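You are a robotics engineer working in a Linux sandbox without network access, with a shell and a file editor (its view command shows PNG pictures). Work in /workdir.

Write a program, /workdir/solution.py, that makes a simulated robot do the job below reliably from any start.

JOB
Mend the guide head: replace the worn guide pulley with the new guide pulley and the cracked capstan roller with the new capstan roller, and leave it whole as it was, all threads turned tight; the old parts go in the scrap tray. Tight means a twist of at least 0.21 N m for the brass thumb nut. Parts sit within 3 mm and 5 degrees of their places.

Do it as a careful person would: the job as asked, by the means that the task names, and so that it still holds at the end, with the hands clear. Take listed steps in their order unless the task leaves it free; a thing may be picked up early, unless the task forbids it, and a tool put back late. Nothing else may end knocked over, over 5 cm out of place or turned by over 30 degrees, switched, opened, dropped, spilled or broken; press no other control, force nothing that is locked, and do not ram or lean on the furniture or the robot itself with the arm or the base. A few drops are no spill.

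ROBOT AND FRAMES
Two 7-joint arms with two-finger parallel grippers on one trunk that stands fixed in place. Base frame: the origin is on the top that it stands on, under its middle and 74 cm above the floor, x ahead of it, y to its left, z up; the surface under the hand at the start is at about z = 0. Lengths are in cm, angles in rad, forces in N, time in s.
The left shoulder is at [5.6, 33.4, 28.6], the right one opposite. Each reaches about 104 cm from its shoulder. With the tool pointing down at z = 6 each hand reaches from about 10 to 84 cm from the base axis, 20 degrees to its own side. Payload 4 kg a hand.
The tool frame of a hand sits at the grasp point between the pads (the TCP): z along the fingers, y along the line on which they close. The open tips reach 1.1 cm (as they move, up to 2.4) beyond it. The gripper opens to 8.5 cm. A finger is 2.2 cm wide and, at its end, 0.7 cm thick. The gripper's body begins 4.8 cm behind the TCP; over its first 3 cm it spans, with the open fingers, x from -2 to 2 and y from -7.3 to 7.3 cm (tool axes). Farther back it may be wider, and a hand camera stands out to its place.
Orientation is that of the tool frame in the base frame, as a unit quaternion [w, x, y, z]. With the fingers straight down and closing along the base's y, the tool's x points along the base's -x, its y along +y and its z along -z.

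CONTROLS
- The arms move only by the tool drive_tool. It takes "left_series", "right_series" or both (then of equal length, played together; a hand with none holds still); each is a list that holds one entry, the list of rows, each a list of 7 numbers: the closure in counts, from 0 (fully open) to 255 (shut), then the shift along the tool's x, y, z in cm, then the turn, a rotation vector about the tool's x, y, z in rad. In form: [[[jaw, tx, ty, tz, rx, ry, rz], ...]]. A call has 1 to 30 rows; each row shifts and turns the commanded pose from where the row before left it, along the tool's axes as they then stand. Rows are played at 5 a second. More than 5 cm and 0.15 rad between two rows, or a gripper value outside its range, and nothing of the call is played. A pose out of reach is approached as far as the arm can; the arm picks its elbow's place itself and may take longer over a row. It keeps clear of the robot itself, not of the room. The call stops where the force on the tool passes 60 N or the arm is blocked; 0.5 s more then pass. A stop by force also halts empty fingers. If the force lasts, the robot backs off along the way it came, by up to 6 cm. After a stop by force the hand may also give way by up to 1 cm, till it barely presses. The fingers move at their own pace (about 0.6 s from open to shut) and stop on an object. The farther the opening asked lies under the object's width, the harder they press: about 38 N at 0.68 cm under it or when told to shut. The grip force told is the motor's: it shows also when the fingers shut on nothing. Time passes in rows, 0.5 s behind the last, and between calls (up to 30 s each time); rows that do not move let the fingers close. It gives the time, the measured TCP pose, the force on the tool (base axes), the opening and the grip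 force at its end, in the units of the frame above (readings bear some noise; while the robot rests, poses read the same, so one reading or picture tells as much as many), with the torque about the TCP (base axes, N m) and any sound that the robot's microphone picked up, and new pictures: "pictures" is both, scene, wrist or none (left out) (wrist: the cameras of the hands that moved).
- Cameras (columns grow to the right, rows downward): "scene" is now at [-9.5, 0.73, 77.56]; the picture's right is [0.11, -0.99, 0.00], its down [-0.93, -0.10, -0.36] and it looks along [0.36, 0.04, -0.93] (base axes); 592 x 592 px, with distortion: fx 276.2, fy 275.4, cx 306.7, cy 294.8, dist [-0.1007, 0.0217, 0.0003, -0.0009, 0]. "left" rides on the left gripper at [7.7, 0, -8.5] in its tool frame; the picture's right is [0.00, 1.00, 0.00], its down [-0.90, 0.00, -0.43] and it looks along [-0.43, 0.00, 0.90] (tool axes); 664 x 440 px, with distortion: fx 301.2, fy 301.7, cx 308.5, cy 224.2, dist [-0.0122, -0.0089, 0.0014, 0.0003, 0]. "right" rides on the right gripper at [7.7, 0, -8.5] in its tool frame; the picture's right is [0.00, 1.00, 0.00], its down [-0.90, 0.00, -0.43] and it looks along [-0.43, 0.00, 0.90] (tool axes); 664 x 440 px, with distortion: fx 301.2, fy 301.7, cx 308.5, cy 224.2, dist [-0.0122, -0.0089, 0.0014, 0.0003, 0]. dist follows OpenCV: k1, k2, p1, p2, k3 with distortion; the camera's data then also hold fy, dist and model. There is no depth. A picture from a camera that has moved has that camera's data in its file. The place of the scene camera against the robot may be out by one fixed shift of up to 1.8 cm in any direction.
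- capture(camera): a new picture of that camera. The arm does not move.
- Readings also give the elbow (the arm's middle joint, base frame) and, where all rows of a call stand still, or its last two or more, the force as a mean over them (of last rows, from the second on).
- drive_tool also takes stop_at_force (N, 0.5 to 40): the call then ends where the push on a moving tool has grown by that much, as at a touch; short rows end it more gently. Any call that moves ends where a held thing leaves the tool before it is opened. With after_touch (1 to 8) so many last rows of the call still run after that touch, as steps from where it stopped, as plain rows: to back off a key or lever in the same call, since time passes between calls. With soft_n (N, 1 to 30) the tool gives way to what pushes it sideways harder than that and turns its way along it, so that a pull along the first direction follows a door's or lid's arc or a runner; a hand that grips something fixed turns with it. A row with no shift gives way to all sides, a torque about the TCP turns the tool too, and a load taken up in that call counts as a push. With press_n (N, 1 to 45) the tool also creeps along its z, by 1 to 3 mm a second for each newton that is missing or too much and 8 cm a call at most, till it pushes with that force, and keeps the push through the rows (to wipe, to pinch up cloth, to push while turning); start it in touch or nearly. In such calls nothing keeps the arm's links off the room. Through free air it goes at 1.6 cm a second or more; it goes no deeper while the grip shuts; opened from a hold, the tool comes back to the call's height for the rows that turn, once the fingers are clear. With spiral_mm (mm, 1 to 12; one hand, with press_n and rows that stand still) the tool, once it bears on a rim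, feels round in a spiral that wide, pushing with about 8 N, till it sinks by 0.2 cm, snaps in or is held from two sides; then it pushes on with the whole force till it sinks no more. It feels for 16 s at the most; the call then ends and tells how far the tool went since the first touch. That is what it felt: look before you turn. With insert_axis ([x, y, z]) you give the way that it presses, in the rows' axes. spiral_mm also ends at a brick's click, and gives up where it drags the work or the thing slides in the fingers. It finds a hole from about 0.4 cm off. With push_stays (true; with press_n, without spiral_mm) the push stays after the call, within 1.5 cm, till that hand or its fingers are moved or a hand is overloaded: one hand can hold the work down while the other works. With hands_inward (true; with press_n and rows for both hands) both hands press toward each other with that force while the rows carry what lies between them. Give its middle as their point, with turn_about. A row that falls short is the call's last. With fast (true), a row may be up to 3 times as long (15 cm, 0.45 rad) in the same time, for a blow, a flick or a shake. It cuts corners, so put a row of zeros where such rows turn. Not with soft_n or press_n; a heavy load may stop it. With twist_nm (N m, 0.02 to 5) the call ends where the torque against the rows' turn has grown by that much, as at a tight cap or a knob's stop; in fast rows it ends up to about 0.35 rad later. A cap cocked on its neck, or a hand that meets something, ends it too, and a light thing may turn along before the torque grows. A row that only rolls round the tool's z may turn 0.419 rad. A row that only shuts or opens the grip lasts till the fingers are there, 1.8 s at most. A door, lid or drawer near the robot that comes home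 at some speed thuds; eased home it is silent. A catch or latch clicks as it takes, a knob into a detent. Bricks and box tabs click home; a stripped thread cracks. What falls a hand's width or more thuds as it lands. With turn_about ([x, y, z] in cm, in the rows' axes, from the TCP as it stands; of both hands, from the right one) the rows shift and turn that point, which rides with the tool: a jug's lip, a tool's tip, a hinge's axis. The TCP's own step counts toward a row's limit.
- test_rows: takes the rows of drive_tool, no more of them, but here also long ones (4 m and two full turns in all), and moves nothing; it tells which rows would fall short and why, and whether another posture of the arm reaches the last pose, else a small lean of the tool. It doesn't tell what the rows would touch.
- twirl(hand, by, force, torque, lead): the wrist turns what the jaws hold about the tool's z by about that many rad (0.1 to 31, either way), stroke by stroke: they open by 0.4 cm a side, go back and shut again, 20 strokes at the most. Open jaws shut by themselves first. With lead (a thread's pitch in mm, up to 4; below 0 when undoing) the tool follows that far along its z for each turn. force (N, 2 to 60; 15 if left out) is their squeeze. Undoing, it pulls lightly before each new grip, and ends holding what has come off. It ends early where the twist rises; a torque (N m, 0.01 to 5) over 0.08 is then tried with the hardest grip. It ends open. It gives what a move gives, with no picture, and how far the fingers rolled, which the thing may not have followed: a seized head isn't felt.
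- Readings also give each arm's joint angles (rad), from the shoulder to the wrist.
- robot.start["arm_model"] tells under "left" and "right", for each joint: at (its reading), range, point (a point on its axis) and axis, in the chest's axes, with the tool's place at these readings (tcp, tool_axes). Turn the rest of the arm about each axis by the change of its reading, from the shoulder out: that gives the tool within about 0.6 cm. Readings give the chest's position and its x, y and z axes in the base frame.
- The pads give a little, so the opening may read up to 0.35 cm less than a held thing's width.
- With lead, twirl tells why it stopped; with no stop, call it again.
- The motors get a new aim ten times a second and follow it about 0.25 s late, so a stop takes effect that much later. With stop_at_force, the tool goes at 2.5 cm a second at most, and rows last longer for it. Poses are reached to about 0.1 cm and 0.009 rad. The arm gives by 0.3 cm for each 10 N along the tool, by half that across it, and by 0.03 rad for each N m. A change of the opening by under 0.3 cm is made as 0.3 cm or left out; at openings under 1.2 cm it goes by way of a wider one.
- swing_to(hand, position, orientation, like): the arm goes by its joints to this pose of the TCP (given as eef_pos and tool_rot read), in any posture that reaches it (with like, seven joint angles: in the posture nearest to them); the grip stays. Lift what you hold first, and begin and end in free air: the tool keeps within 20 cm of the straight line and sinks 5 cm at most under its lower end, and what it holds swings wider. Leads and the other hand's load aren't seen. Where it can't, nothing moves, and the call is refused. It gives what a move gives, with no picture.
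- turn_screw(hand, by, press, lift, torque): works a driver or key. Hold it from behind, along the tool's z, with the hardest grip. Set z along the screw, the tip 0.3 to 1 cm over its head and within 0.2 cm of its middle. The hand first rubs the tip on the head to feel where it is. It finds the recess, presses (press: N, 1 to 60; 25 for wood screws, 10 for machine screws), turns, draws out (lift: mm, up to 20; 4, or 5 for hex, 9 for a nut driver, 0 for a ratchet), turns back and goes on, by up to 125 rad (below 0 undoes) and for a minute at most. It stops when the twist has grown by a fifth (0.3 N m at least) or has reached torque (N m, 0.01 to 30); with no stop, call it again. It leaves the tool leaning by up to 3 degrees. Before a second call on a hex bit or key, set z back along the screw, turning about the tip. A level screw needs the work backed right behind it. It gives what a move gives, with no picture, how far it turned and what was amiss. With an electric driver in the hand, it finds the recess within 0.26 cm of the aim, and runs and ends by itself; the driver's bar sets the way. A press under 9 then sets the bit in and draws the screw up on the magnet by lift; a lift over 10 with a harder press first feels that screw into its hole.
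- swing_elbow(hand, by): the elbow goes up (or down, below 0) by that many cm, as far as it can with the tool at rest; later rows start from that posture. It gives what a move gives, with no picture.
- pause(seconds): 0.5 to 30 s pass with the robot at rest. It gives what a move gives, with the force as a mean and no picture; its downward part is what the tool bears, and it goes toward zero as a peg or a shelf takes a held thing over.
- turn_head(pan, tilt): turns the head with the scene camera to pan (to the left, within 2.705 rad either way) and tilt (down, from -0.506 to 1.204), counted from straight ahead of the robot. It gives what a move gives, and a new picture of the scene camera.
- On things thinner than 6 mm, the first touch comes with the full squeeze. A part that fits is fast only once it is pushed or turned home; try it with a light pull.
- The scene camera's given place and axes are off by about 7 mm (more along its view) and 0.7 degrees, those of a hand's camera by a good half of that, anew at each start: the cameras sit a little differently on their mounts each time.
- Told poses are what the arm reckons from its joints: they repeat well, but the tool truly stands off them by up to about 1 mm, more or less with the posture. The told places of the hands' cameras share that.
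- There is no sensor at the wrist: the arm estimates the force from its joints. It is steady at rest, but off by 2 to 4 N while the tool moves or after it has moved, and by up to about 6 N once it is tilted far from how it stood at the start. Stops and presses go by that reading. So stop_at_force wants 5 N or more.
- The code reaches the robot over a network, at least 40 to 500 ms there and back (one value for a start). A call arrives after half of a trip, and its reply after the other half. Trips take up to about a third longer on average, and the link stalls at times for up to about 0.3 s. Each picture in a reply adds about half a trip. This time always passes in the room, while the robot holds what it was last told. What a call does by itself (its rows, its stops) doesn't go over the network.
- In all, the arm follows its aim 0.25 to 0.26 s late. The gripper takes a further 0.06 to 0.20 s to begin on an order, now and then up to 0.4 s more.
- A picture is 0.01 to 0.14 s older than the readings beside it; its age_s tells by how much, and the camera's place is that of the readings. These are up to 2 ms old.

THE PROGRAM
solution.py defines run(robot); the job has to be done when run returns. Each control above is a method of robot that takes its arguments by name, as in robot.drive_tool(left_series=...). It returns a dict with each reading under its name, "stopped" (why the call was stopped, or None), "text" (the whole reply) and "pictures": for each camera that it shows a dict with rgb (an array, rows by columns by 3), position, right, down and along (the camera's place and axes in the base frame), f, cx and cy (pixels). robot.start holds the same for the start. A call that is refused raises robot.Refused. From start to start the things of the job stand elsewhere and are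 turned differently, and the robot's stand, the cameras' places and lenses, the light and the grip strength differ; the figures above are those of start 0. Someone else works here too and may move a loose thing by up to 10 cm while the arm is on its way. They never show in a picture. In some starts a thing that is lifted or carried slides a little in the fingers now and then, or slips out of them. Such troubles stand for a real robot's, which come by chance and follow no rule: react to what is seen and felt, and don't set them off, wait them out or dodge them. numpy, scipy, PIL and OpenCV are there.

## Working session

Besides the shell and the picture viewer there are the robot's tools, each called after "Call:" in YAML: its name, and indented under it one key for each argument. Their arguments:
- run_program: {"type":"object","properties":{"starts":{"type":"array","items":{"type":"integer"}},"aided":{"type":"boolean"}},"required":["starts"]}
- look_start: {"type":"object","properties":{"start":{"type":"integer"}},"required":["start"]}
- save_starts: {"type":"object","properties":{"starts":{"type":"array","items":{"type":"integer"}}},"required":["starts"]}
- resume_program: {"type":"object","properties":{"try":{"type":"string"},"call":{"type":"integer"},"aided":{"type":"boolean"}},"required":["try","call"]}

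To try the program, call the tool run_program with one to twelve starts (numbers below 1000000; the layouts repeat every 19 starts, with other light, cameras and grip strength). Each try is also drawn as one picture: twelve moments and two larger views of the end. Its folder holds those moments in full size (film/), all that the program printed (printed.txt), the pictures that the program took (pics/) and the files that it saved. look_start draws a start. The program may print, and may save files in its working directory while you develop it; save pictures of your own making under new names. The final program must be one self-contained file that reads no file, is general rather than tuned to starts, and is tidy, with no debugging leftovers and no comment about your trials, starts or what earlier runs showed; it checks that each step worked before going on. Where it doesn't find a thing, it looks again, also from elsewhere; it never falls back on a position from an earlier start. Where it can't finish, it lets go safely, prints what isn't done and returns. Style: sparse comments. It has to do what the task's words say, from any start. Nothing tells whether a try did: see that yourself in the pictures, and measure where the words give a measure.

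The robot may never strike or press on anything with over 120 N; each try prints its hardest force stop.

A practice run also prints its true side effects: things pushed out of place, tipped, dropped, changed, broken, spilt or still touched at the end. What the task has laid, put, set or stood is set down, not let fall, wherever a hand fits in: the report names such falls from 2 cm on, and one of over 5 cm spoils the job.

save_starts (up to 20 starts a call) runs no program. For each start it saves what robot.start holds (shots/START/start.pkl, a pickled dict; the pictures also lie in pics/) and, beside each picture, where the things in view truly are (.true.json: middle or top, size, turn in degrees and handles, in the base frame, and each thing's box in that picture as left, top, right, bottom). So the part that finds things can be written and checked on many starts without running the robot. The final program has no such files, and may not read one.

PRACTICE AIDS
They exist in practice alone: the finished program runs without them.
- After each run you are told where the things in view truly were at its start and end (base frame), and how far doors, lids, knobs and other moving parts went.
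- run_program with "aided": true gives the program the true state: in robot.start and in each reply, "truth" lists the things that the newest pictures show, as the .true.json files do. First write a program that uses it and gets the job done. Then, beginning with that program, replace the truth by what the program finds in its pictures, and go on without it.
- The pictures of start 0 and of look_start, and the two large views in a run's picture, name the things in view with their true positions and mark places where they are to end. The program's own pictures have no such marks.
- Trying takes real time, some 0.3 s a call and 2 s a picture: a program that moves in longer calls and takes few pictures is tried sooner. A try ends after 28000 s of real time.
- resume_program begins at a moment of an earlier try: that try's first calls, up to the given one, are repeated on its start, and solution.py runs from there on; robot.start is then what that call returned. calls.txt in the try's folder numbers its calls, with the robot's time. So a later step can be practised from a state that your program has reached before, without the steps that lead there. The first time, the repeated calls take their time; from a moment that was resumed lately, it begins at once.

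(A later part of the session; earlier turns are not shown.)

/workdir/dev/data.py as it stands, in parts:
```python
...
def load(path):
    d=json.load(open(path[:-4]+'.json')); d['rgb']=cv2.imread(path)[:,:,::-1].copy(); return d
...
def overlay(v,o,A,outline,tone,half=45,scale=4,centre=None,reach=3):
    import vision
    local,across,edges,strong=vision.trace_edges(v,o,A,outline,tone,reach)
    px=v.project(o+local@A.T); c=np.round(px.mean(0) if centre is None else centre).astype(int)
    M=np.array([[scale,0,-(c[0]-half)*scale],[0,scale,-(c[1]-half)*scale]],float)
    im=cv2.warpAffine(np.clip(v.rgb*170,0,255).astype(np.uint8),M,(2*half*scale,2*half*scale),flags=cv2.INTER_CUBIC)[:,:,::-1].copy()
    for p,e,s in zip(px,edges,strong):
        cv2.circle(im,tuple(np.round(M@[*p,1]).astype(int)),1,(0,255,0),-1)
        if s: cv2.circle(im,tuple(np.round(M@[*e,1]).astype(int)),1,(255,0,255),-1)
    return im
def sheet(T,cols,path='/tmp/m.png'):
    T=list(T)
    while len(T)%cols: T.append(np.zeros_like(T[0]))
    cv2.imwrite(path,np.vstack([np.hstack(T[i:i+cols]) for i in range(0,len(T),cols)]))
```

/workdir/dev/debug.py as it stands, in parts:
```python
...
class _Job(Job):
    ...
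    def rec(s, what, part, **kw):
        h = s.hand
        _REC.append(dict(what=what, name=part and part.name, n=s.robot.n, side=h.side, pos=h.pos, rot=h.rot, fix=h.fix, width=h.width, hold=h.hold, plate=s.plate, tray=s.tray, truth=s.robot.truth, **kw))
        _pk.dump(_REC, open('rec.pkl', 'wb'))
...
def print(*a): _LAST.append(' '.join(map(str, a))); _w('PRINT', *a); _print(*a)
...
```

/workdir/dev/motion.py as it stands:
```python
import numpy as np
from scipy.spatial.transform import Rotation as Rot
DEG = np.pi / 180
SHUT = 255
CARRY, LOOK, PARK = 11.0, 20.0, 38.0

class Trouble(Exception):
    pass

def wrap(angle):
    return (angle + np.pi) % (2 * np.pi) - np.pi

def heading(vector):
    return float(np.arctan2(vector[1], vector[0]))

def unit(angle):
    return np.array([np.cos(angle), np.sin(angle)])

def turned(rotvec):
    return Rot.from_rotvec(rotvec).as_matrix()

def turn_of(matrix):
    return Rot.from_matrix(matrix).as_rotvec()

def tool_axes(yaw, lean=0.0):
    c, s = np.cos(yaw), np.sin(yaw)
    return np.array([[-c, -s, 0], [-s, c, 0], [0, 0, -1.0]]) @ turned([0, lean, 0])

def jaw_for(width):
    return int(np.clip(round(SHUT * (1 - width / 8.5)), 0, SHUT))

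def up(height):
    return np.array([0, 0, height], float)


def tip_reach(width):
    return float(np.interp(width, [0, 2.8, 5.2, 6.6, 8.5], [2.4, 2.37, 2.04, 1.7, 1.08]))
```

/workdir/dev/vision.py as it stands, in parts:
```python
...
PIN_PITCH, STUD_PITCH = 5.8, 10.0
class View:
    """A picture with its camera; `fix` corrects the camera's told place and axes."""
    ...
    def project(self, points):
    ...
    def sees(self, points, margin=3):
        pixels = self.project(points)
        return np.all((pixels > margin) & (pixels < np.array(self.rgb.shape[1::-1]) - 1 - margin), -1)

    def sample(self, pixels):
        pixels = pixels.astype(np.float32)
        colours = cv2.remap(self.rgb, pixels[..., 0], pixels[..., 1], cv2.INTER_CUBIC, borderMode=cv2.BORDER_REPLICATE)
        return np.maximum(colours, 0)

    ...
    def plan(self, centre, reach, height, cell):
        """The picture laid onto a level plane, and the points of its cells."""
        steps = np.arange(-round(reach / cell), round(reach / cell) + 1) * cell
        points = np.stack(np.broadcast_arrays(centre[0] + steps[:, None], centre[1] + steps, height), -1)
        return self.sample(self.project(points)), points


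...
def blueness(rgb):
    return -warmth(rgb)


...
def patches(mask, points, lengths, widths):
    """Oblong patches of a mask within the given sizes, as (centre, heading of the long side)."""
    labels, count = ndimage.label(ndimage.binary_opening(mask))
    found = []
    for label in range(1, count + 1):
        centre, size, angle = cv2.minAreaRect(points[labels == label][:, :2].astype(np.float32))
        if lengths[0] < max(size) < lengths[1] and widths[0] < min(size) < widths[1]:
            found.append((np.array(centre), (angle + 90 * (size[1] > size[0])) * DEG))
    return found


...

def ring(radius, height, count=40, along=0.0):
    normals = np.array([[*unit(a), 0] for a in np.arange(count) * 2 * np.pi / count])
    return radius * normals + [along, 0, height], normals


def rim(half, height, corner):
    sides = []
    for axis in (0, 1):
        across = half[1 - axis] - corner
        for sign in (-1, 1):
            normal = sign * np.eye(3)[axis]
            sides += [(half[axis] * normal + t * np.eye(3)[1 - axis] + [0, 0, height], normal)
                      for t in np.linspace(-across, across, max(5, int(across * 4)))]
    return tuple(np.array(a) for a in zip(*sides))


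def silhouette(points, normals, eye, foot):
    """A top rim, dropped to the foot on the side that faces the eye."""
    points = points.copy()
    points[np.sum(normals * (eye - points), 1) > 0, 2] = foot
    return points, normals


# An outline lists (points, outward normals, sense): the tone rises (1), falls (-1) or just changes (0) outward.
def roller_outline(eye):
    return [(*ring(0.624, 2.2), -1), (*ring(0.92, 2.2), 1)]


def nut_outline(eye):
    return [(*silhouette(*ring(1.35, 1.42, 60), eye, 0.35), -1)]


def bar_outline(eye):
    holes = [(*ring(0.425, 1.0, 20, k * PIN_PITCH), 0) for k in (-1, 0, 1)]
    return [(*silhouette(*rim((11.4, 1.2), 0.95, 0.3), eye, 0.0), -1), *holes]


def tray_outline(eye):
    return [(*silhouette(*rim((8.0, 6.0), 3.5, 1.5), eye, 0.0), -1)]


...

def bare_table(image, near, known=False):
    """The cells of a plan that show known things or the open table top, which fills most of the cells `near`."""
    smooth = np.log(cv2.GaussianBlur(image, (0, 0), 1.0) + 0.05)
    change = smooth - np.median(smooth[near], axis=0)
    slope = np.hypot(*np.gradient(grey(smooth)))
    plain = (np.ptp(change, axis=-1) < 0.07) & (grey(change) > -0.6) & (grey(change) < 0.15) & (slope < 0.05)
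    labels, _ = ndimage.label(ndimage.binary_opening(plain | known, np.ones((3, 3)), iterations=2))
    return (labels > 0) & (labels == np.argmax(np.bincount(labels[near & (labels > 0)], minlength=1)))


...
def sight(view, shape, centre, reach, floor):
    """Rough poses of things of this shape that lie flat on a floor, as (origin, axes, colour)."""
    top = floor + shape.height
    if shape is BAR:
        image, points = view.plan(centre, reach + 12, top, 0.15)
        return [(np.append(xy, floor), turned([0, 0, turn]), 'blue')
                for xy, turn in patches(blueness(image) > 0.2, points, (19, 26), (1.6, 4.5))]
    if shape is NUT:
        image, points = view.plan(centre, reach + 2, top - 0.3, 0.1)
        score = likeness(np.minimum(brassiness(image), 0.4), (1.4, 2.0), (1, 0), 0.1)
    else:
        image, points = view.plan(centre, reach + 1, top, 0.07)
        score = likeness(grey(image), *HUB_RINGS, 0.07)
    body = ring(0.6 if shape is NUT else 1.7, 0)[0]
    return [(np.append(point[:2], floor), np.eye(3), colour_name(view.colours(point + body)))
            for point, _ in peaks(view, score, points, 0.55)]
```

View /tmp/m.png

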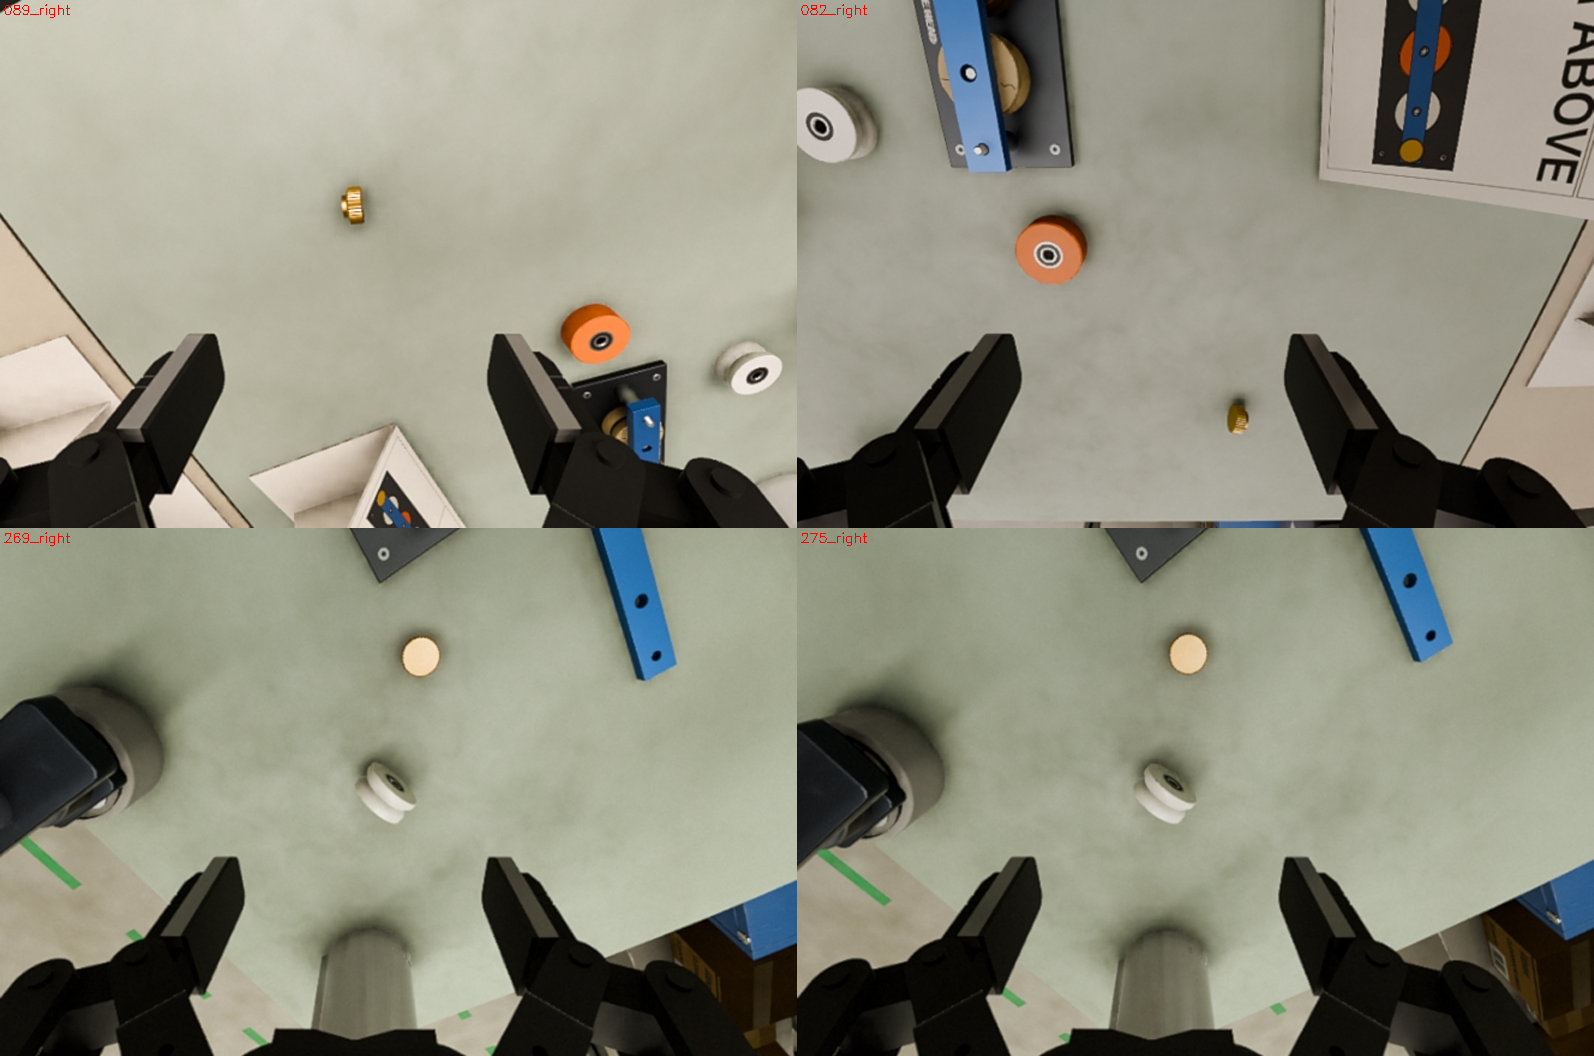

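```bash
cd /workdir; cat > /tmp/t.py <<'E'
from data import *
T=[]
for s in (20,23):
    c,cell,free=pickle.load(open(f'runs/017_start{s}/table.pkl','rb'))
    im=np.clip(free*12+ (free>0)*60,0,255).astype(np.uint8)[::-1,::-1]
    T.append(cv2.cvtColor(cv2.resize(im,(500,500),interpolation=cv2.INTER_NEAREST),cv2.COLOR_GRAY2BGR))
    T.append(cv2.resize(cv2.imread(f'runs/017_start{s}/pics/004_scene.png'),(500,500)))
a=cv2.imread('runs/017_start23/pics/089_right.png')[140:200,262:322]
T.append(cv2.resize(a,(500,500),interpolation=cv2.INTER_CUBIC))
a=cv2.imread('runs/017_start20/pics/269_right.png')[180:260,280:360]
T.append(cv2.resize(a,(500,500),interpolation=cv2.INTER_CUBIC))
sheet(T,3)
E
PYTHONPATH=dev python3 /tmp/t.py
```

```text
Traceback (most recent call last):
  File "/tmp/t.py", line 1, in <module>
    from data import *
  File "/workdir/dev/data.py", line 2, in <module>
    import pickle,glob,json,cv2,numpy as np
ModuleNotFoundError: No module named 'cv2'
```

View /tmp/m.png

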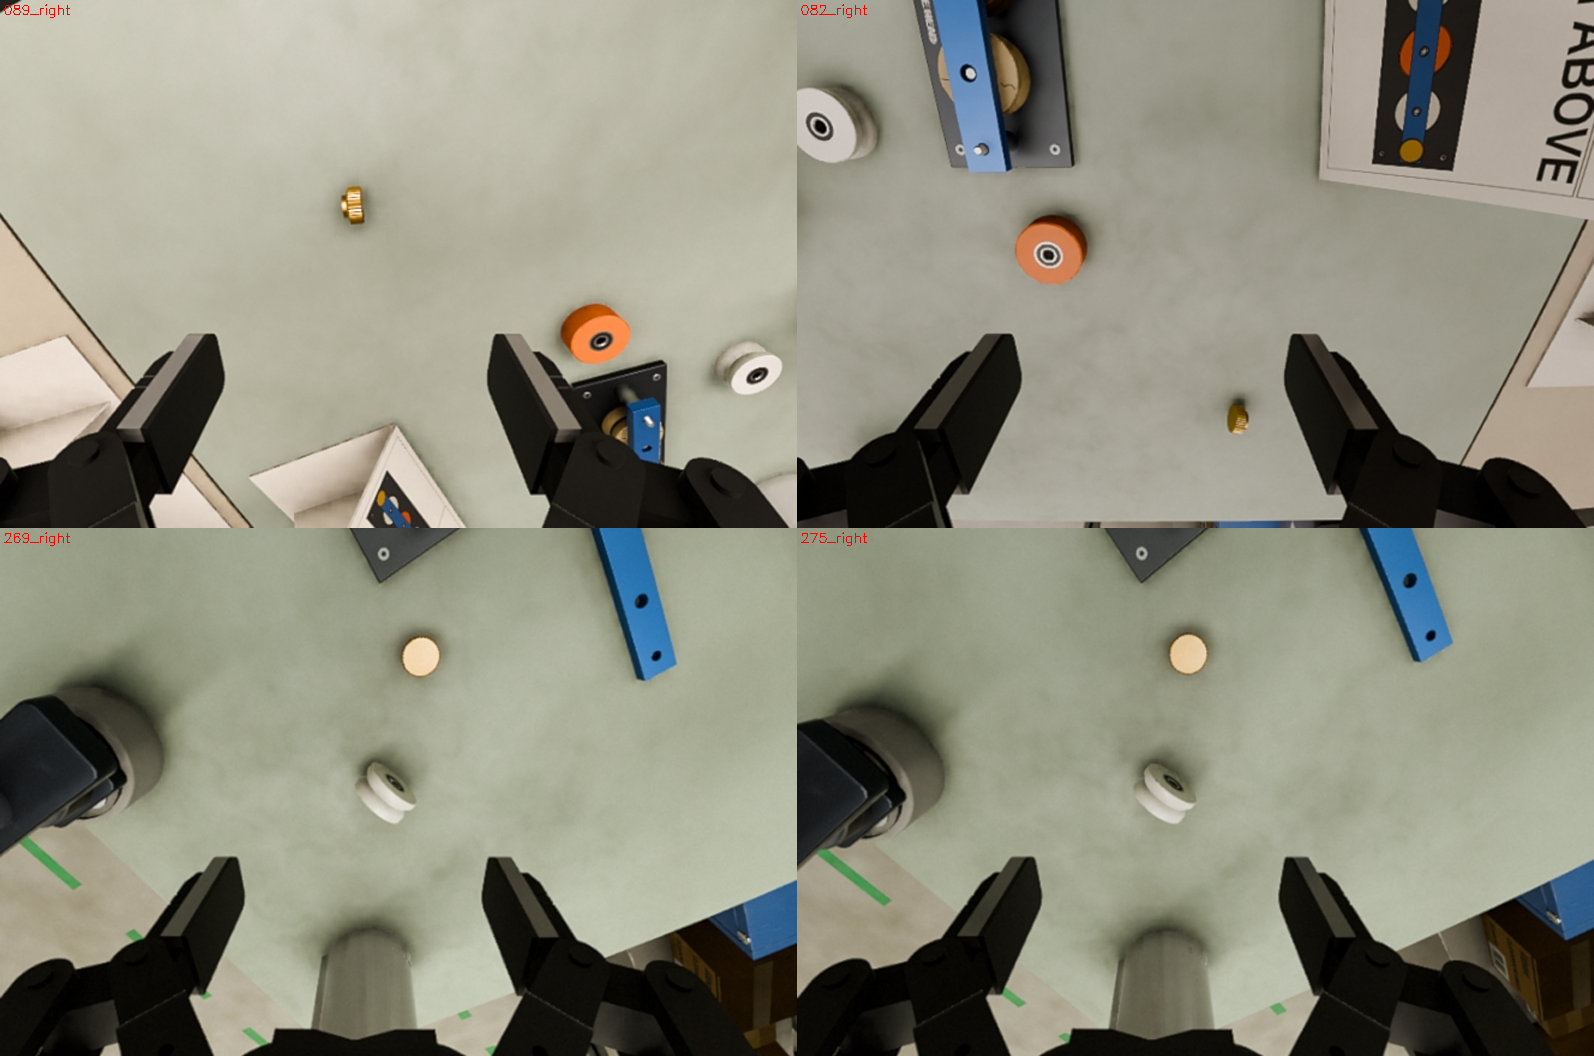

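```bash
cd /workdir; PYTHONPATH=dev:$PYTHONPATH python3 /tmp/t.py && echo ok; cat > /workdir/dev/py <<'E'
#!/bin/sh
cd /workdir; PYTHONPATH=/workdir/dev:$PYTHONPATH exec python3 "$@"
E
chmod +x dev/py
```

```text
ok
```

View /tmp/m.png

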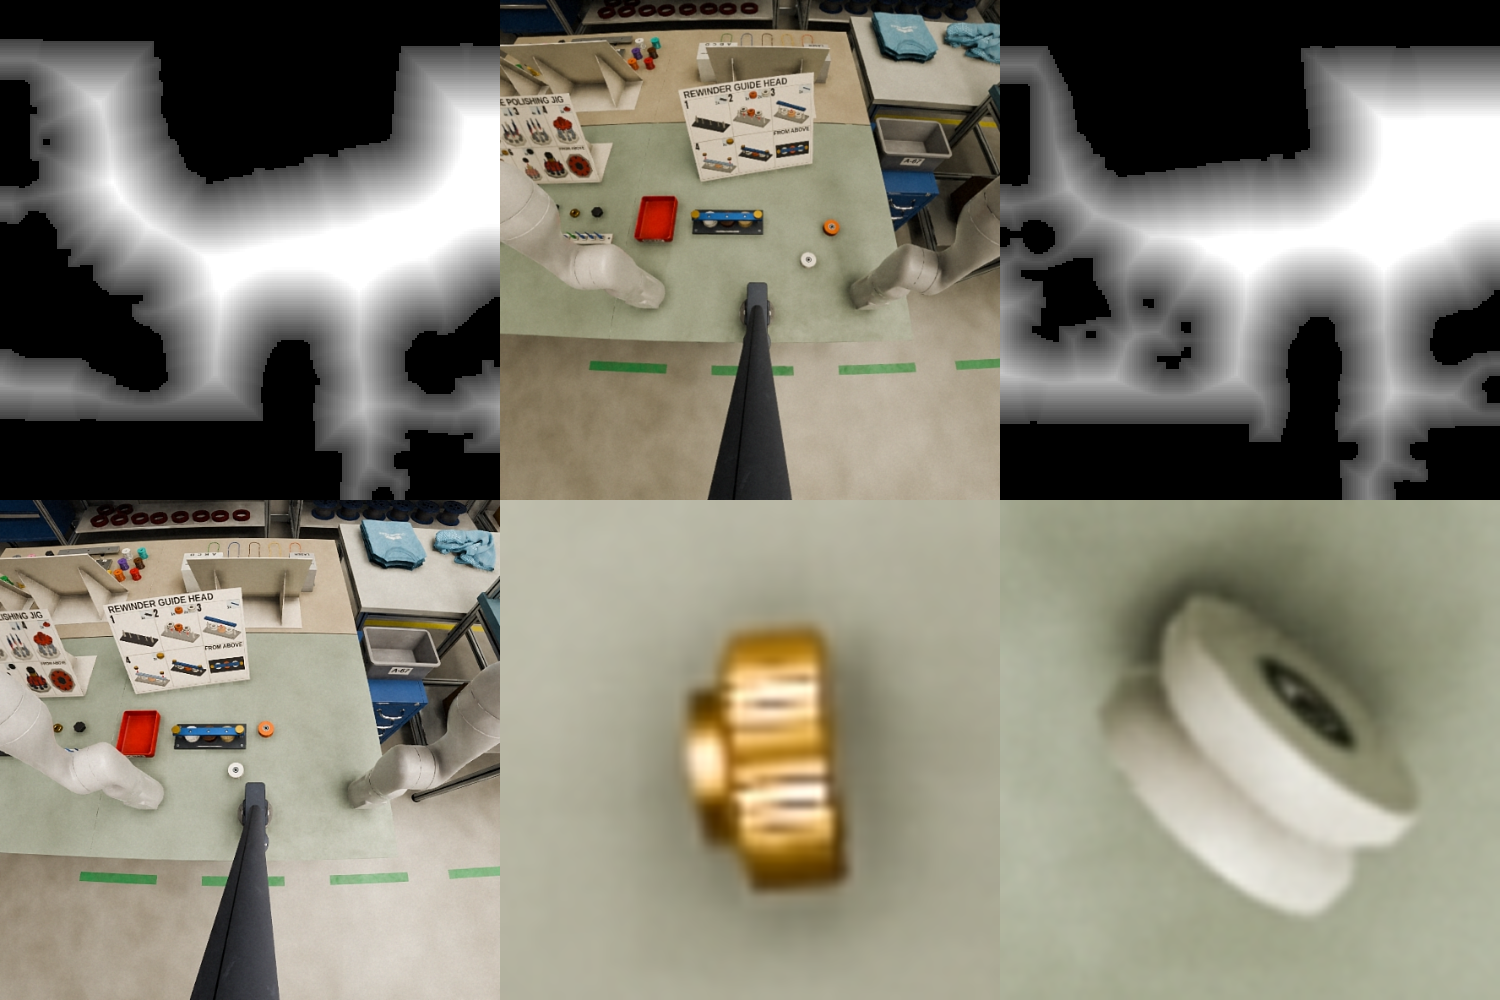

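```bash
cd /workdir; cat > /tmp/t.py <<'E'
from data import *
for s in (23,20):
    R=pickle.load(open(f'runs/017_start{s}/rec.pkl','rb'))
    print([(i,r['what'],r['n']) for i,r in enumerate(R)][:12])
    for t in R[-3]['truth']+R[2]['truth']:
        if any(k in t['name'] for k in ('nut','pulley','bar','leaflet','tray')): print(t)
E
dev/py /tmp/t.py | cut -c1-420 | head -40; ls runs/017_start20/pics/*.png | sed 's/.*\///' | tr '\n' ' '
```

```text
[(0, 'spot', 61), (1, 'spot', 63), (2, 'spot', 67), (3, 'spot', 69), (4, 'spot', 71), (5, 'spot', 73), (6, 'spot', 75), (7, 'spot', 81), (8, 'spot', 83), (9, 'spot', 87), (10, 'spot', 89), (11, 'spot', 91)]
{'name': 'guide pulley', 'centre': [25.5, 20.6, 2.3], 'size': [4.8, 4.7, 2.2], 'yaw': -90.0, 'tilt': 0, 'foot_top_z': [1.2, 3.4]}
{'name': 'guide pulley', 'centre': [13.4, 6.1, 1.1], 'size': [4.8, 4.7, 2.2], 'yaw': 121.0, 'tilt': 0, 'foot_top_z': [0.0, 2.2]}
{'name': 'bridge bar', 'centre': [25.5, 14.8, 4.1], 'size': [22.8, 2.4, 1.0], 'yaw': -90.0, 'tilt': 0, 'foot_top_z': [3.6, 4.6]}
{'name': 'brass thumb nut', 'centre': [25.5, 24.8, 5.3], 'size': [2.8, 2.8, 1.5], 'yaw': -90.0, 'tilt': 0, 'foot_top_z': [4.6, 6.1]}
{'name': 'brass thumb nut', 'centre': [44.3, -21.9, 1.4], 'size': [2.8, 2.8, 1.5], 'yaw': -104.0, 'tilt': 90, 'foot_top_z': [0.0, 2.8]}
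{'name': 'worn guide pulley', 'centre': [25.5, 9.0, 2.3], 'size': [4.8, 4.7, 2.2], 'yaw': -90.0, 'tilt': 0, 'foot_top_z': [1.2, 3.4]}
{'name': 'scrap tray', 'top': [26.0, 39.0, 0.4], 'size': [11.4, 15.4], 'yaw': -90.0}
{'name': 'leaflet', 'centre': [55.1, 24.4, 13.3], 'size': [42.0, 19.3, 26.5], 'yaw': -82.0, 'tilt': 0, 'foot_top_z': [0.0, 26.5]}
{'name': 'scrap tray', 'centre': [26.0, 39.0, 1.8], 'size': [12.0, 16.0, 3.5], 'yaw': -90.0, 'tilt': 0, 'foot_top_z': [0.0, 3.5]}
{'name': 'guide pulley', 'centre': [25.5, 20.6, 2.3], 'size': [4.8, 4.7, 2.2], 'yaw': -90.0, 'tilt': 0, 'foot_top_z': [1.2, 3.4]}
{'name': 'guide pulley', 'centre': [13.4, 6.1, 1.1], 'size': [4.8, 4.7, 2.2], 'yaw': 121.0, 'tilt': 0, 'foot_top_z': [0.0, 2.2]}
{'name': 'bridge bar', 'centre': [25.5, 14.8, 4.1], 'size': [22.8, 2.4, 1.0], 'yaw': -90.0, 'tilt': 0, 'foot_top_z': [3.6, 4.6]}
{'name': 'brass thumb nut', 'centre': [25.5, 24.8, 5.3], 'size': [2.8, 2.8, 1.5], 'yaw': -90.0, 'tilt': 0, 'foot_top_z': [4.6, 6.1]}
{'name': 'brass thumb nut', 'centre': [44.3, -21.9, 1.4], 'size': [2.8, 2.8, 1.5], 'yaw': -104.0, 'tilt': 90, 'foot_top_z': [0.0, 2.8]}
{'name': 'worn guide pulley', 'centre': [25.5, 9.0, 2.3], 'size': [4.8, 4.7, 2.2], 'yaw': -90.0, 'tilt': 0, 'foot_top_z': [1.2, 3.4]}
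{'name': 'scrap tray', 'top': [26.0, 39.0, 0.4], 'size': [11.4, 15.4], 'yaw': -90.0}
{'name': 'scrap tray', 'centre': [26.0, 39.0, 1.8], 'size': [12.0, 16.0, 3.5], 'yaw': -90.0, 'tilt': 0, 'foot_top_z': [0.0, 3.5]}
{'name': 'leaflet', 'centre': [51.9, 85.0, 13.3], 'size': [42.0, 19.3, 26.5], 'yaw': -90.0, 'tilt': 0, 'foot_top_z': [0.0, 26.5]}
[(0, 'inspect', 57), (1, 'spot', 63), (2, 'inspect', 101), (3, 'spot', 107), (4, 'inspect', 121), (5, 'spot', 127), (6, 'inspect', 142), (7, 'spot', 148), (8, 'inspect', 165), (9, 'spot', 171), (10, 'spot', 173), (11, 'spot', 176)]
{'name': 'guide pulley', 'centre': [30.5, 15.5, 2.3], 'size': [4.8, 4.7, 2.2], 'yaw': -90.0, 'tilt': 0, 'foot_top_z': [1.2, 3.4]}
{'name': 'guide pulley', 'centre': [18.7, -15.2, 2.4], 'size': [4.8, 4.7, 2.2], 'yaw': 108.0, 'tilt': 90, 'foot_top_z': [-0.9, 5.7]}
{'name': 'bridge bar', 'centre': [41.0, -6.7, 0.5], 'size': [22.8, 2.4, 1.0], 'yaw': -90.0, 'tilt': 0, 'foot_top_z': [0.0, 1.0]}
{'name': 'brass thumb nut', 'centre': [17.0, 16.0, 0.8], 'size': [2.8, 2.8, 1.5], 'yaw': -14.0, 'tilt': 0, 'foot_top_z': [0.0, 1.5]}
{'name': 'brass thumb nut', 'centre': [26.1, -7.7, 0.8], 'size': [2.8, 2.8, 1.5], 'yaw': -15.0, 'tilt': 0, 'foot_top_z': [0.0, 1.5]}
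{'name': 'worn guide pulley', 'centre': [28.2, 31.9, 1.5], 'size': [4.8, 4.7, 2.2], 'yaw': -90.0, 'tilt': 0, 'foot_top_z': [0.4, 2.6]}
{'name': 'scrap tray', 'top': [31.0, 34.0, 0.4], 'size': [11.4, 15.4], 'yaw': -90.0}
{'name': 'guide pulley', 'centre': [30.5, 15.5, 2.3], 'size': [4.8, 4.7, 2.2], 'yaw': -90.0, 'tilt': 0, 'foot_top_z': [1.2, 3.4]}
{'name': 'guide pulley', 'centre': [16.7, -15.9, 1.1], 'size': [4.8, 4.7, 2.2], 'yaw': 55.0, 'tilt': 0, 'foot_top_z': [0.0, 2.2]}
{'name': 'bridge bar', 'centre': [30.5, 9.7, 4.1], 'size': [22.8, 2.4, 1.0], 'yaw': -90.0, 'tilt': 0, 'foot_top_z': [3.6, 4.6]}
{'name': 'brass thumb nut', 'centre': [17.0, 16.0, 9.2], 'size': [2.8, 2.8, 1.5], 'yaw': -13.0, 'tilt': 1, 'foot_top_z': [8.4, 9.9]}
{'name': 'brass thumb nut', 'centre': [26.1, -7.7, 0.8], 'size': [2.8, 2.8, 1.5], 'yaw': -15.0, 'tilt': 0, 'foot_top_z': [0.0, 1.5]}
{'name': 'worn guide pulley', 'centre': [30.5, 3.9, 2.3], 'size': [4.8, 4.7, 2.2], 'yaw': -90.0, 'tilt': 0, 'foot_top_z': [1.2, 3.4]}
{'name': 'scrap tray', 'top': [31.0, 34.0, 0.4], 'size': [11.4, 15.4], 'yaw': -90.0}
{'name': 'scrap tray', 'centre': [31.0, 34.0, 1.8], 'size': [12.0, 16.0, 3.5], 'yaw': -90.0, 'tilt': 0, 'foot_top_z': [0.0, 3.5]}
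000_left.png 000_right.png 000_scene.png 004_scene.png 007_right.png 009_right.png 012_right.png 014_right.png 017_right.png 019_right.png 022_right.png 024_right.png 027_right.png 029_right.png 076_right.png 083_right.png 086_right.png 088_right.png 130_right.png 137_right.png 139_right.png 141_right.png 144_right.png 152_right.png 159_right.png 161_right.png 164_right.png 175_right.png 182_right.png 184_right.png 187_right.png 189_right.png 200_right.png 206_right.png 209_right.png 212_right.png 214_right.png 216_right.png 220_right.png 227_right.png 229_right.png 232_right.png 234_right.png 236_right.png 240_right.png 242_right.png 243_right.png 250_right.png 254_right.png 256_right.png 259_right.png 261_right.png 263_right.png 269_right.png 271_right.png 273_scene.png 275_right.png 277_right.png 279_right.png 283_right.png 285_right.png 288_scene.png 290_right.png 292_right.png 296_right.png 298_right.png 300_scene.png 302_right.png 304_right.png 306_right.png 
```

```bash
cd /workdir; cat > /tmp/t.py <<'E'
from data import *
T=[]
for f,box in (('076',(230,230,160)),('130',(230,230,160)),('083',(250,170,120)),('137',(250,170,120)),('152',(160,140,300)),('159',(160,100,300))):
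    a=cv2.imread(f'runs/017_start20/pics/{f}_right.png')[box[1]:box[1]+box[2],box[0]:box[0]+box[2]]
    T.append(cv2.resize(a,(500,500),interpolation=cv2.INTER_CUBIC))
sheet(T,3)
E
dev/py /tmp/t.py
```

```text
(no output)
```

View /tmp/m.png

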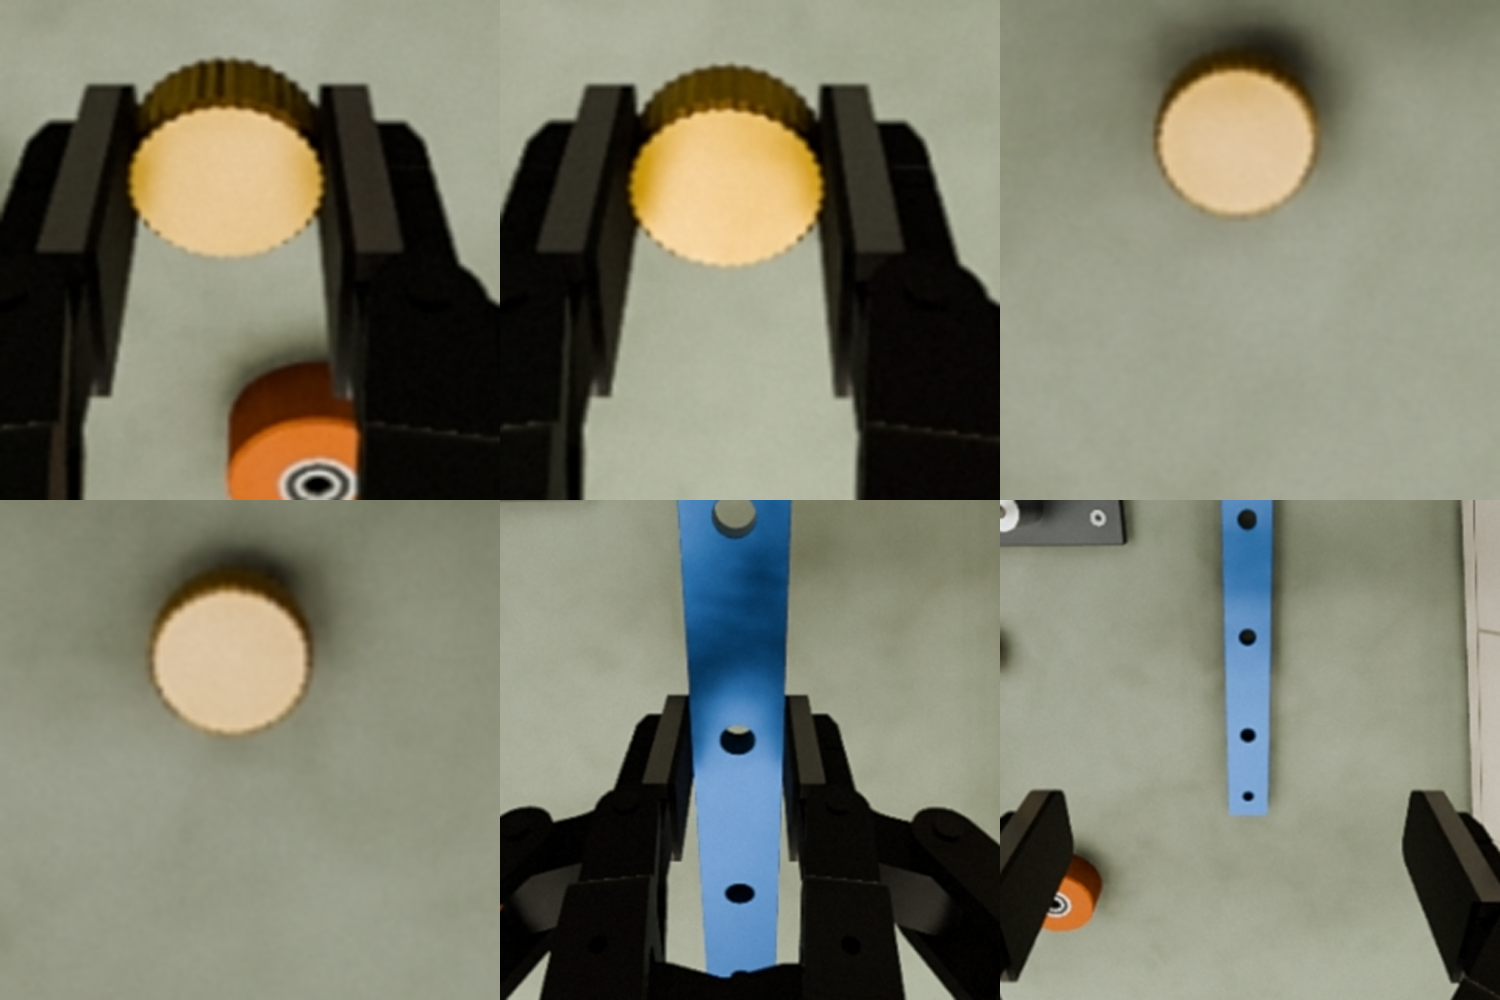

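```bash
cd /workdir; cp -r dev dev_v1; python3 - <<'E'
s=open('dev/vision.py').read()
a=s.index('def ring(radius'); b=s.index('def bare_table')
new='''def ring(radius, height, count=40, along=0.0):
    normals = np.array([[*unit(a), 0] for a in np.arange(count) * 2 * np.pi / count])
    return radius * normals + [along, 0, height], normals


def rim(half, corner):
    sides = []
    for axis in (0, 1):
        across = half[1 - axis] - corner
        for sign in (-1, 1):
            normal = sign * np.eye(3)[axis]
            sides += [(half[axis] * normal + t * np.eye(3)[1 - axis], normal)
                      for t in np.linspace(-across, across, max(5, int(across * 4)))]
    return tuple(np.array(a) for a in zip(*sides))


# An outline has a row for each point: its place, its tangent, its outward direction, and whether
# the shape's tone rises (1), falls (-1) or just changes (0) that way.
def edge(points, normals, sense, face=0):
    return np.column_stack([points, np.cross(up(1), normals), normals + up(face), np.full(len(points), sense)])


def prism(eye, points, normals, foot, top, sense):
    facing = np.sum(normals * (eye - points), 1) > 0
    return np.vstack([edge(points + up(height), normals, sense, face)[facing != (face * (eye[2] - height) > 0)]
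                      for height, face in ((foot, -1), (top, 1))])


def cylinder(eye, radius, foot, top, sense):
    rows, offset = [prism(eye, *ring(radius, 0, int(radius * 20 + 20)), foot, top, sense)], np.linalg.norm(eye[:2])
    if offset > max(abs(eye[2]), radius):
        for side in (-1, 1):
            normal = np.append(unit(heading(eye) + side * np.arccos(radius / offset)), 0)
            rows += [[*(radius * normal + up(z)), *up(1), *normal, sense] for z in np.arange(foot + 0.2, top - 0.1, 0.2)]
    return np.vstack(rows)


def open_face(eye, height):
    """The heights of those faces of a flat part that the eye sees at a fair angle."""
    return [z for z, face in ((0, -1), (height, 1)) if face * (eye[2] - z) > 0.3 * np.linalg.norm(eye)]


def hub_outline(eye):
    return np.vstack([np.empty((0, 10))] + [edge(*ring(radius, z), sense) for z in open_face(eye, 2.2)
                                            for radius, sense in ((0.624, -1), (0.92, 1))])


def roller_outline(radius):
    return lambda eye: np.vstack([cylinder(eye, radius, 0, 2.2, 0), hub_outline(eye)[::2]])


NUTP = [1.37, 0.4, 1.5, 1.33]
def nut_outline(eye):
    r, neck, top, rt = NUTP
    rows = [cylinder(eye, r, neck, top, -1)]
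    collar = cylinder(eye, 0.8, 0, neck, 0)
    collar = collar[collar[:, 2] < neck]
    if eye[2] > neck:
        points = collar[:, :3]
        through = points + (eye - points) * (neck - points[:, 2:]) / (eye[2] - points[:, 2:])
        collar = collar[np.linalg.norm(through[:, :2], axis=1) > r + 0.2]
    for z in open_face(eye, top):
        crease = edge(*ring(rt, top), 0)
        rows.append(crease[crease[:, 6:9] @ eye > 0.35 * np.linalg.norm(eye)] if z else edge(*ring(0.3, 0, 12), 0))
    return np.vstack([*rows, collar])


def bar_outline(eye):
    holes = [edge(*ring(0.425, z, 20, k * PIN_PITCH), 0) for z in open_face(eye, 1.0) for k in (-1, 0, 1)]
    return np.vstack([prism(eye, *rim((11.4, 1.2), 0.3), 0, 0.95, -1), *holes])


def tray_outline(eye):
    return prism(eye, *rim((8.0, 6.0), 1.5), 0, 3.5, -1)


# A footprint is a box of half sides `half`, rounded by `radius`; `grip` is the TCP's height over the foot.
Shape = namedtuple('Shape', 'half radius height width grip outline body tone')
NUT = Shape((0, 0), 1.4, 1.5, 2.7, 2.6, nut_outline, nut_outline, brassiness)
PULLEY = Shape((0, 0), 2.4, 2.2, 4.72, 2.4, hub_outline, roller_outline(2.37), grey)
CAPSTAN = Shape((0, 0), 2.6, 2.2, 5.12, 2.4, hub_outline, roller_outline(2.58), grey)
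BAR = Shape((10.2, 0), 1.2, 1.0, 2.4, 2.55, bar_outline, bar_outline, blueness)
TRAY = Shape((7.0, 5.0), 1.0, 3.5, None, None, tray_outline, tray_outline, redness)


def middle_of(shape, origin, axes):
    return origin + axes[:, 2] * shape.height / 2


def hang_of(shape, axes):
    """How far a part's lowest point lies under its origin."""
    return shape.half[0] * abs(axes[2, 0]) + shape.radius * np.hypot(*axes[2, :2]) - min(0, axes[2, 2] * shape.height)


def draw_outline(view, origin, axes, outline):
    """The rows of an outline that are in the picture, their pixels, and the outward directions there."""
    rows = outline(axes.T @ (view.eye - origin))
    rows = rows[view.sees(origin + rows[:, :3] @ axes.T)]
    pixels, ahead, outside = (view.project(origin + (rows[:, :3] + 0.02 * step) @ axes.T)
                              for step in (0, rows[:, 3:6], rows[:, 6:9]))
    across = (ahead - pixels)[:, ::-1] * [1, -1] / np.linalg.norm(ahead - pixels + 1e-9, axis=1)[:, None]
    return rows, pixels, across * np.sign(np.sum(across * (outside - pixels), 1))[:, None]


def trace_edges(view, origin, axes, outline, tone, reach):
    """For each point of an outline: the picture's normal, the edge found along it, and whether there is one."""
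    rows, pixels, across = draw_outline(view, origin, axes, outline)
    if len(rows) < 12:
        return None
    sense, along = rows[:, 9:], across[:, ::-1] * [1, -1]
    offsets = np.arange(-reach - 1.5, reach + 1.6, 0.5)
    strip = pixels[:, None] + offsets[:, None] * across[:, None]
    colours = np.mean([view.sample(strip + k * along[:, None]) for k in (-1, 0, 1)], 0)
    tones = tone(colours)
    right_way = np.clip(sense * (tones[:, 4:] - tones[:, :-4]) / 0.04, 0, 1)
    slope = np.abs(colours[:, 4:] - colours[:, :-4]).mean(-1) * np.where(sense == 0, 1, right_way)
    offsets = offsets[2:-2]
    best = 1 + np.argmax((slope * np.exp(-0.5 * (offsets / reach) ** 2))[:, 1:-1], 1)
    a, b, c = (slope[np.arange(len(best)), best + k] for k in (-1, 0, 1))
    shift = offsets[best] + 0.5 * np.clip(0.5 * (a - c) / np.minimum(a - 2 * b + c, -1e-6), -1, 1)
    return view, rows[:, :3], across, pixels + shift[:, None] * across, (b > 0.04) & (b >= np.maximum(a, c))


Fit = namedtuple('Fit', 'origin axes agreement points')


def fit_outline(views, origin, axes, outline, tone, spread, frame=np.eye(3), reaches=(6, 3, 2)):
    """Moves a pose till its outline lies on the pictures' edges. `spread` is the leeway of the three
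    shifts and three turns in `frame`. Tells what share of how many points agrees."""
    spread = np.array(spread, float)
    free = spread > 0

    def pose(values):
        change = np.zeros(6)
        change[free] = values * spread[free]
        return origin + frame @ change[:3], turned(frame @ change[3:]) @ axes

    def misses(values):
        where, how = pose(values)
        return np.concatenate([np.sum((view.project(where + local @ how.T) - edges) * across, 1)
                               for view, local, across, edges, _ in traces])

    values = np.zeros(free.sum())
    for reach in reaches:
        traces = list(filter(None, (trace_edges(view, *pose(values), outline, tone, reach) for view in views)))
        if not traces:
            return Fit(origin, axes, 0.0, 0)
        strong = np.concatenate([trace[-1] for trace in traces])
        values = least_squares(lambda v: np.append(misses(v)[strong], 0.5 * v), values,
                               loss='soft_l1' if reach > 3 else 'cauchy', f_scale=0.6).x
    return Fit(*pose(values), float(np.mean(strong & (np.abs(misses(values)) < 1.0))), len(strong))


def edge_nearness(view):
    """For each of twelve directions, how near each pixel is to an edge that faces that way."""
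    image = cv2.GaussianBlur(np.sqrt(view.rgb), (0, 0), 0.9)
    slopes = np.stack(np.gradient(image, axis=(1, 0)))
    channel = np.argmax(np.hypot(*slopes), -1)
    dx, dy = np.take_along_axis(slopes, channel[None, ..., None], -1)[..., 0]
    edges = cv2.Canny(np.int16(dx * 1e4), np.int16(dy * 1e4), 80, 160, L2gradient=True) > 0
    facing = np.arctan2(dy, dx)
    gaps = [cv2.distanceTransform(np.uint8(~edges | (np.abs(np.cos(facing - k * np.pi / 12)) < 0.95)), cv2.DIST_L2, 3)
            for k in range(12)]
    return np.exp(-0.5 * (np.minimum(gaps, 20) / 2.2) ** 2)


def disc_poses(views, shape, spots, floors):
    """Likely poses of a round part that lies anyhow over one of some level spots, best first."""
    nearness, centre, poses = [edge_nearness(view) for view in views], spots.mean(0), []
    for tilt in np.arange(0, 181 if shape is NUT else 91, 15) * DEG:
        count = max(1, round(np.sin(tilt) * 24))
        for turn in np.arange(count) * 2 * np.pi / count:
            axes = turned(up(turn)) @ turned([0, tilt, 0])
            for floor in floors:
                rest = np.append(-axes[:2, 2] * shape.height / 2, floor + hang_of(shape, axes))
                score = np.zeros(len(spots))
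                for view, near in zip(views, nearness):
                    _, pixels, across = draw_outline(view, centre + rest, axes, shape.body)
                    moved = pixels[::2] + (view.project(spots + rest) - view.project(centre + rest))[:, None]
                    at = np.clip(np.round(moved), 0, np.array(near.shape[:0:-1]) - 1).astype(int)
                    way = np.round(np.arctan2(across[::2, 1], across[::2, 0]) * 12 / np.pi).astype(int) % 12
                    score += np.sum(near[way, at[..., 1], at[..., 0]] - 0.4, 1)
                poses.append((score.max(), spots[np.argmax(score)] + rest, axes))
    return [pose[1:] for pose in sorted(poses, key=lambda pose: -pose[0])]


def bar_poses(views, centre):
    """Likely poses of the bar as it lies anyhow, from the lines of sight to its ends."""
    rays = []
    for view in views:
        image, points = view.plan(centre, 22, 1.0, 0.15)
        for xy, turn, length in patches(blueness(image) > 0.2, points, (18, 30), (0.8, 5))[:1]:
            half = length / 2 * unit(turn)
            if rays and half @ (rays[0][1][1] - rays[0][1][0])[:2] < 0:
                half = -half
            rays.append((view.eye, [np.append(xy + sign * half, 1.0) for sign in (-1, 1)]))
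    if len(rays) < 2:
        return []
    ends = []
    for end in (0, 1):
        ways = [(points[end] - eye) / np.linalg.norm(points[end] - eye) for eye, points in rays]
        planes = [np.eye(3) - np.outer(way, way) for way in ways]
        ends.append(np.linalg.lstsq(sum(planes), sum(plane @ ray[0] for plane, ray in zip(planes, rays)), rcond=None)[0])
    span = ends[1] - ends[0]
    level = turned(up(heading(span))) @ turned([0, -np.arctan2(span[2], np.hypot(*span[:2])), 0])
    rolled = [level @ turned([roll * DEG, 0, 0]) for roll in (0, 30, -30, 60, -60, 90)]
    return [(np.mean(ends, 0) - axes[:, 2] * BAR.height / 2, axes) for axes in rolled]


'''
s=s[:a]+new+s[b:]
s=s.replace('''as (centre, heading of the long side)."""''','''as (centre, heading, length) of the long side."""')'''[:-2])
s=s.replace("found.append((np.array(centre), (angle + 90 * (size[1] > size[0])) * DEG))","found.append((np.array(centre), (angle + 90 * (size[1] > size[0])) * DEG, max(size)))")
s=s.replace("for xy, turn in patches(blueness(image) > 0.2, points, (19, 26)","for xy, turn, _ in patches(blueness(image) > 0.2, points, (19, 26)")
open('dev/vision.py','w').write(s)
d=open('dev/data.py').read()
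d=d.replace("local,across,edges,strong=vision.trace_edges","_,local,across,edges,strong=vision.trace_edges")
open('dev/data.py','w').write(d)
E
grep -n "Oblong" dev/vision.py
cat > /tmp/t.py <<'E'
from data import *
from vision import *
import time
T=[]
for s,shape,files,c in ((23,NUT,['082','089','080'],(44.3,-21.9)),(20,PULLEY,['269','271','275'],(18.7,-15.2))):
    R=pickle.load(open(f'runs/017_start{s}/rec.pkl','rb')); fix=R[-1]['fix']
    V=[View(load(f'runs/017_start{s}/pics/{f}_right.png'),fix) for f in files]
    st=np.arange(-3,3.01,0.2)
    spots=np.stack(np.broadcast_arrays(c[0]+0.7+st[:,None],c[1]-0.9+st,0.0),-1).reshape(-1,3)
    t=time.time(); P=disc_poses(V,shape,spots,[0]); print('t',time.time()-t)
    F=[]
    for o,A in P[:8]:
        f=fit_outline(V,o,A,shape.body,shape.tone,(0.5,0.5,0.5,0.3,0.3,0),A,(4,3,2)); F.append(f)
        print(middle_of(shape,o,A),A[:,2],'->',middle_of(shape,f.origin,f.axes),f.axes[:,2],round(f.agreement,2),f.points)
    print('t',time.time()-t)
    f=max(F,key=lambda f:(f.agreement-0.4)*f.points)
    T+=[overlay(v,f.origin,f.axes,shape.body,shape.tone,half=45,scale=5) for v in V]
sheet(T,3)
E
dev/py /tmp/t.py
```

```text
121:    """Oblong patches of a mask within the given sizes, as (centre, heading, length) of the long side."""
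t 1.1525766849517822
[ 44.2 -22.    1.4] [-0.966  0.259  0.   ] -> [ 44.292 -21.994   1.289] [-0.969  0.246  0.003] 0.72 239
[ 44.2  -21.8    1.52] [-0.695 -0.13  -0.707] -> [ 44.246 -21.869   1.413] [-0.847 -0.155 -0.509] 0.49 250
[ 44.  -21.8   1.4] [ 0.966 -0.259  0.   ] -> [ 43.916 -21.884   1.288] [ 0.967 -0.253  0.003] 0.55 237
[ 44.2   -21.8     1.587] [-0.856 -0.129 -0.5  ] -> [ 44.255 -21.838   1.451] [-0.866 -0.182 -0.466] 0.55 238
[ 44.2 -21.8   1.4] [-1.  0.  0.] -> [ 44.29  -21.995   1.285] [-0.969  0.247 -0.002] 0.73 226
[ 43.8 -22.    1.4] [1. 0. 0.] -> [ 43.903 -21.873   1.305] [ 0.966 -0.257  0.01 ] 0.54 237
[ 44.2   -22.      1.546] [-0.886  0.385 -0.259] -> [ 44.294 -21.993   1.283] [-0.967  0.254  0.002] 0.7 240
[ 43.8   -22.      1.546] [ 0.966  0.    -0.259] -> [ 43.913 -21.892   1.317] [ 0.968 -0.249 -0.013] 0.55 249
t 1.3809607028961182
t 0.8201014995574951
[ 18.6 -15.3   2.4] [0.966 0.259 0.   ] -> [ 18.647 -15.277   2.306] [0.946 0.324 0.003] 0.78 301
[ 18.6 -15.3   2.4] [-0.966 -0.259  0.   ] -> [ 18.649 -15.28    2.302] [-0.946 -0.324 -0.004] 0.79 301
[ 18.8   -15.1     2.603] [0.93  0.261 0.259] -> [ 18.655 -15.298   2.27 ] [0.947 0.321 0.014] 0.64 338
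[ 18.8 -15.3   2.4] [-0.866 -0.5    0.   ] -> [ 18.648 -15.286   2.299] [-0.947 -0.321 -0.003] 0.73 301
[ 18.8   -15.1     2.603] [0.825 0.502 0.259] -> [ 18.732 -15.247   2.367] [0.94  0.335 0.063] 0.58 341
[ 18.6 -15.3   2.4] [0.866 0.5   0.   ] -> [ 18.649 -15.279   2.308] [0.946 0.325 0.003] 0.78 301
[ 19.2   -14.7     2.603] [0.966 0.    0.259] -> [ 19.202 -14.597   2.973] [0.965 0.026 0.262] 0.33 341
[ 18.6   -15.1     2.628] [-0.856 -0.129  0.5  ] -> [ 18.546 -15.251   2.469] [-0.821 -0.091  0.563] 0.42 301
t 1.0843942165374756
```

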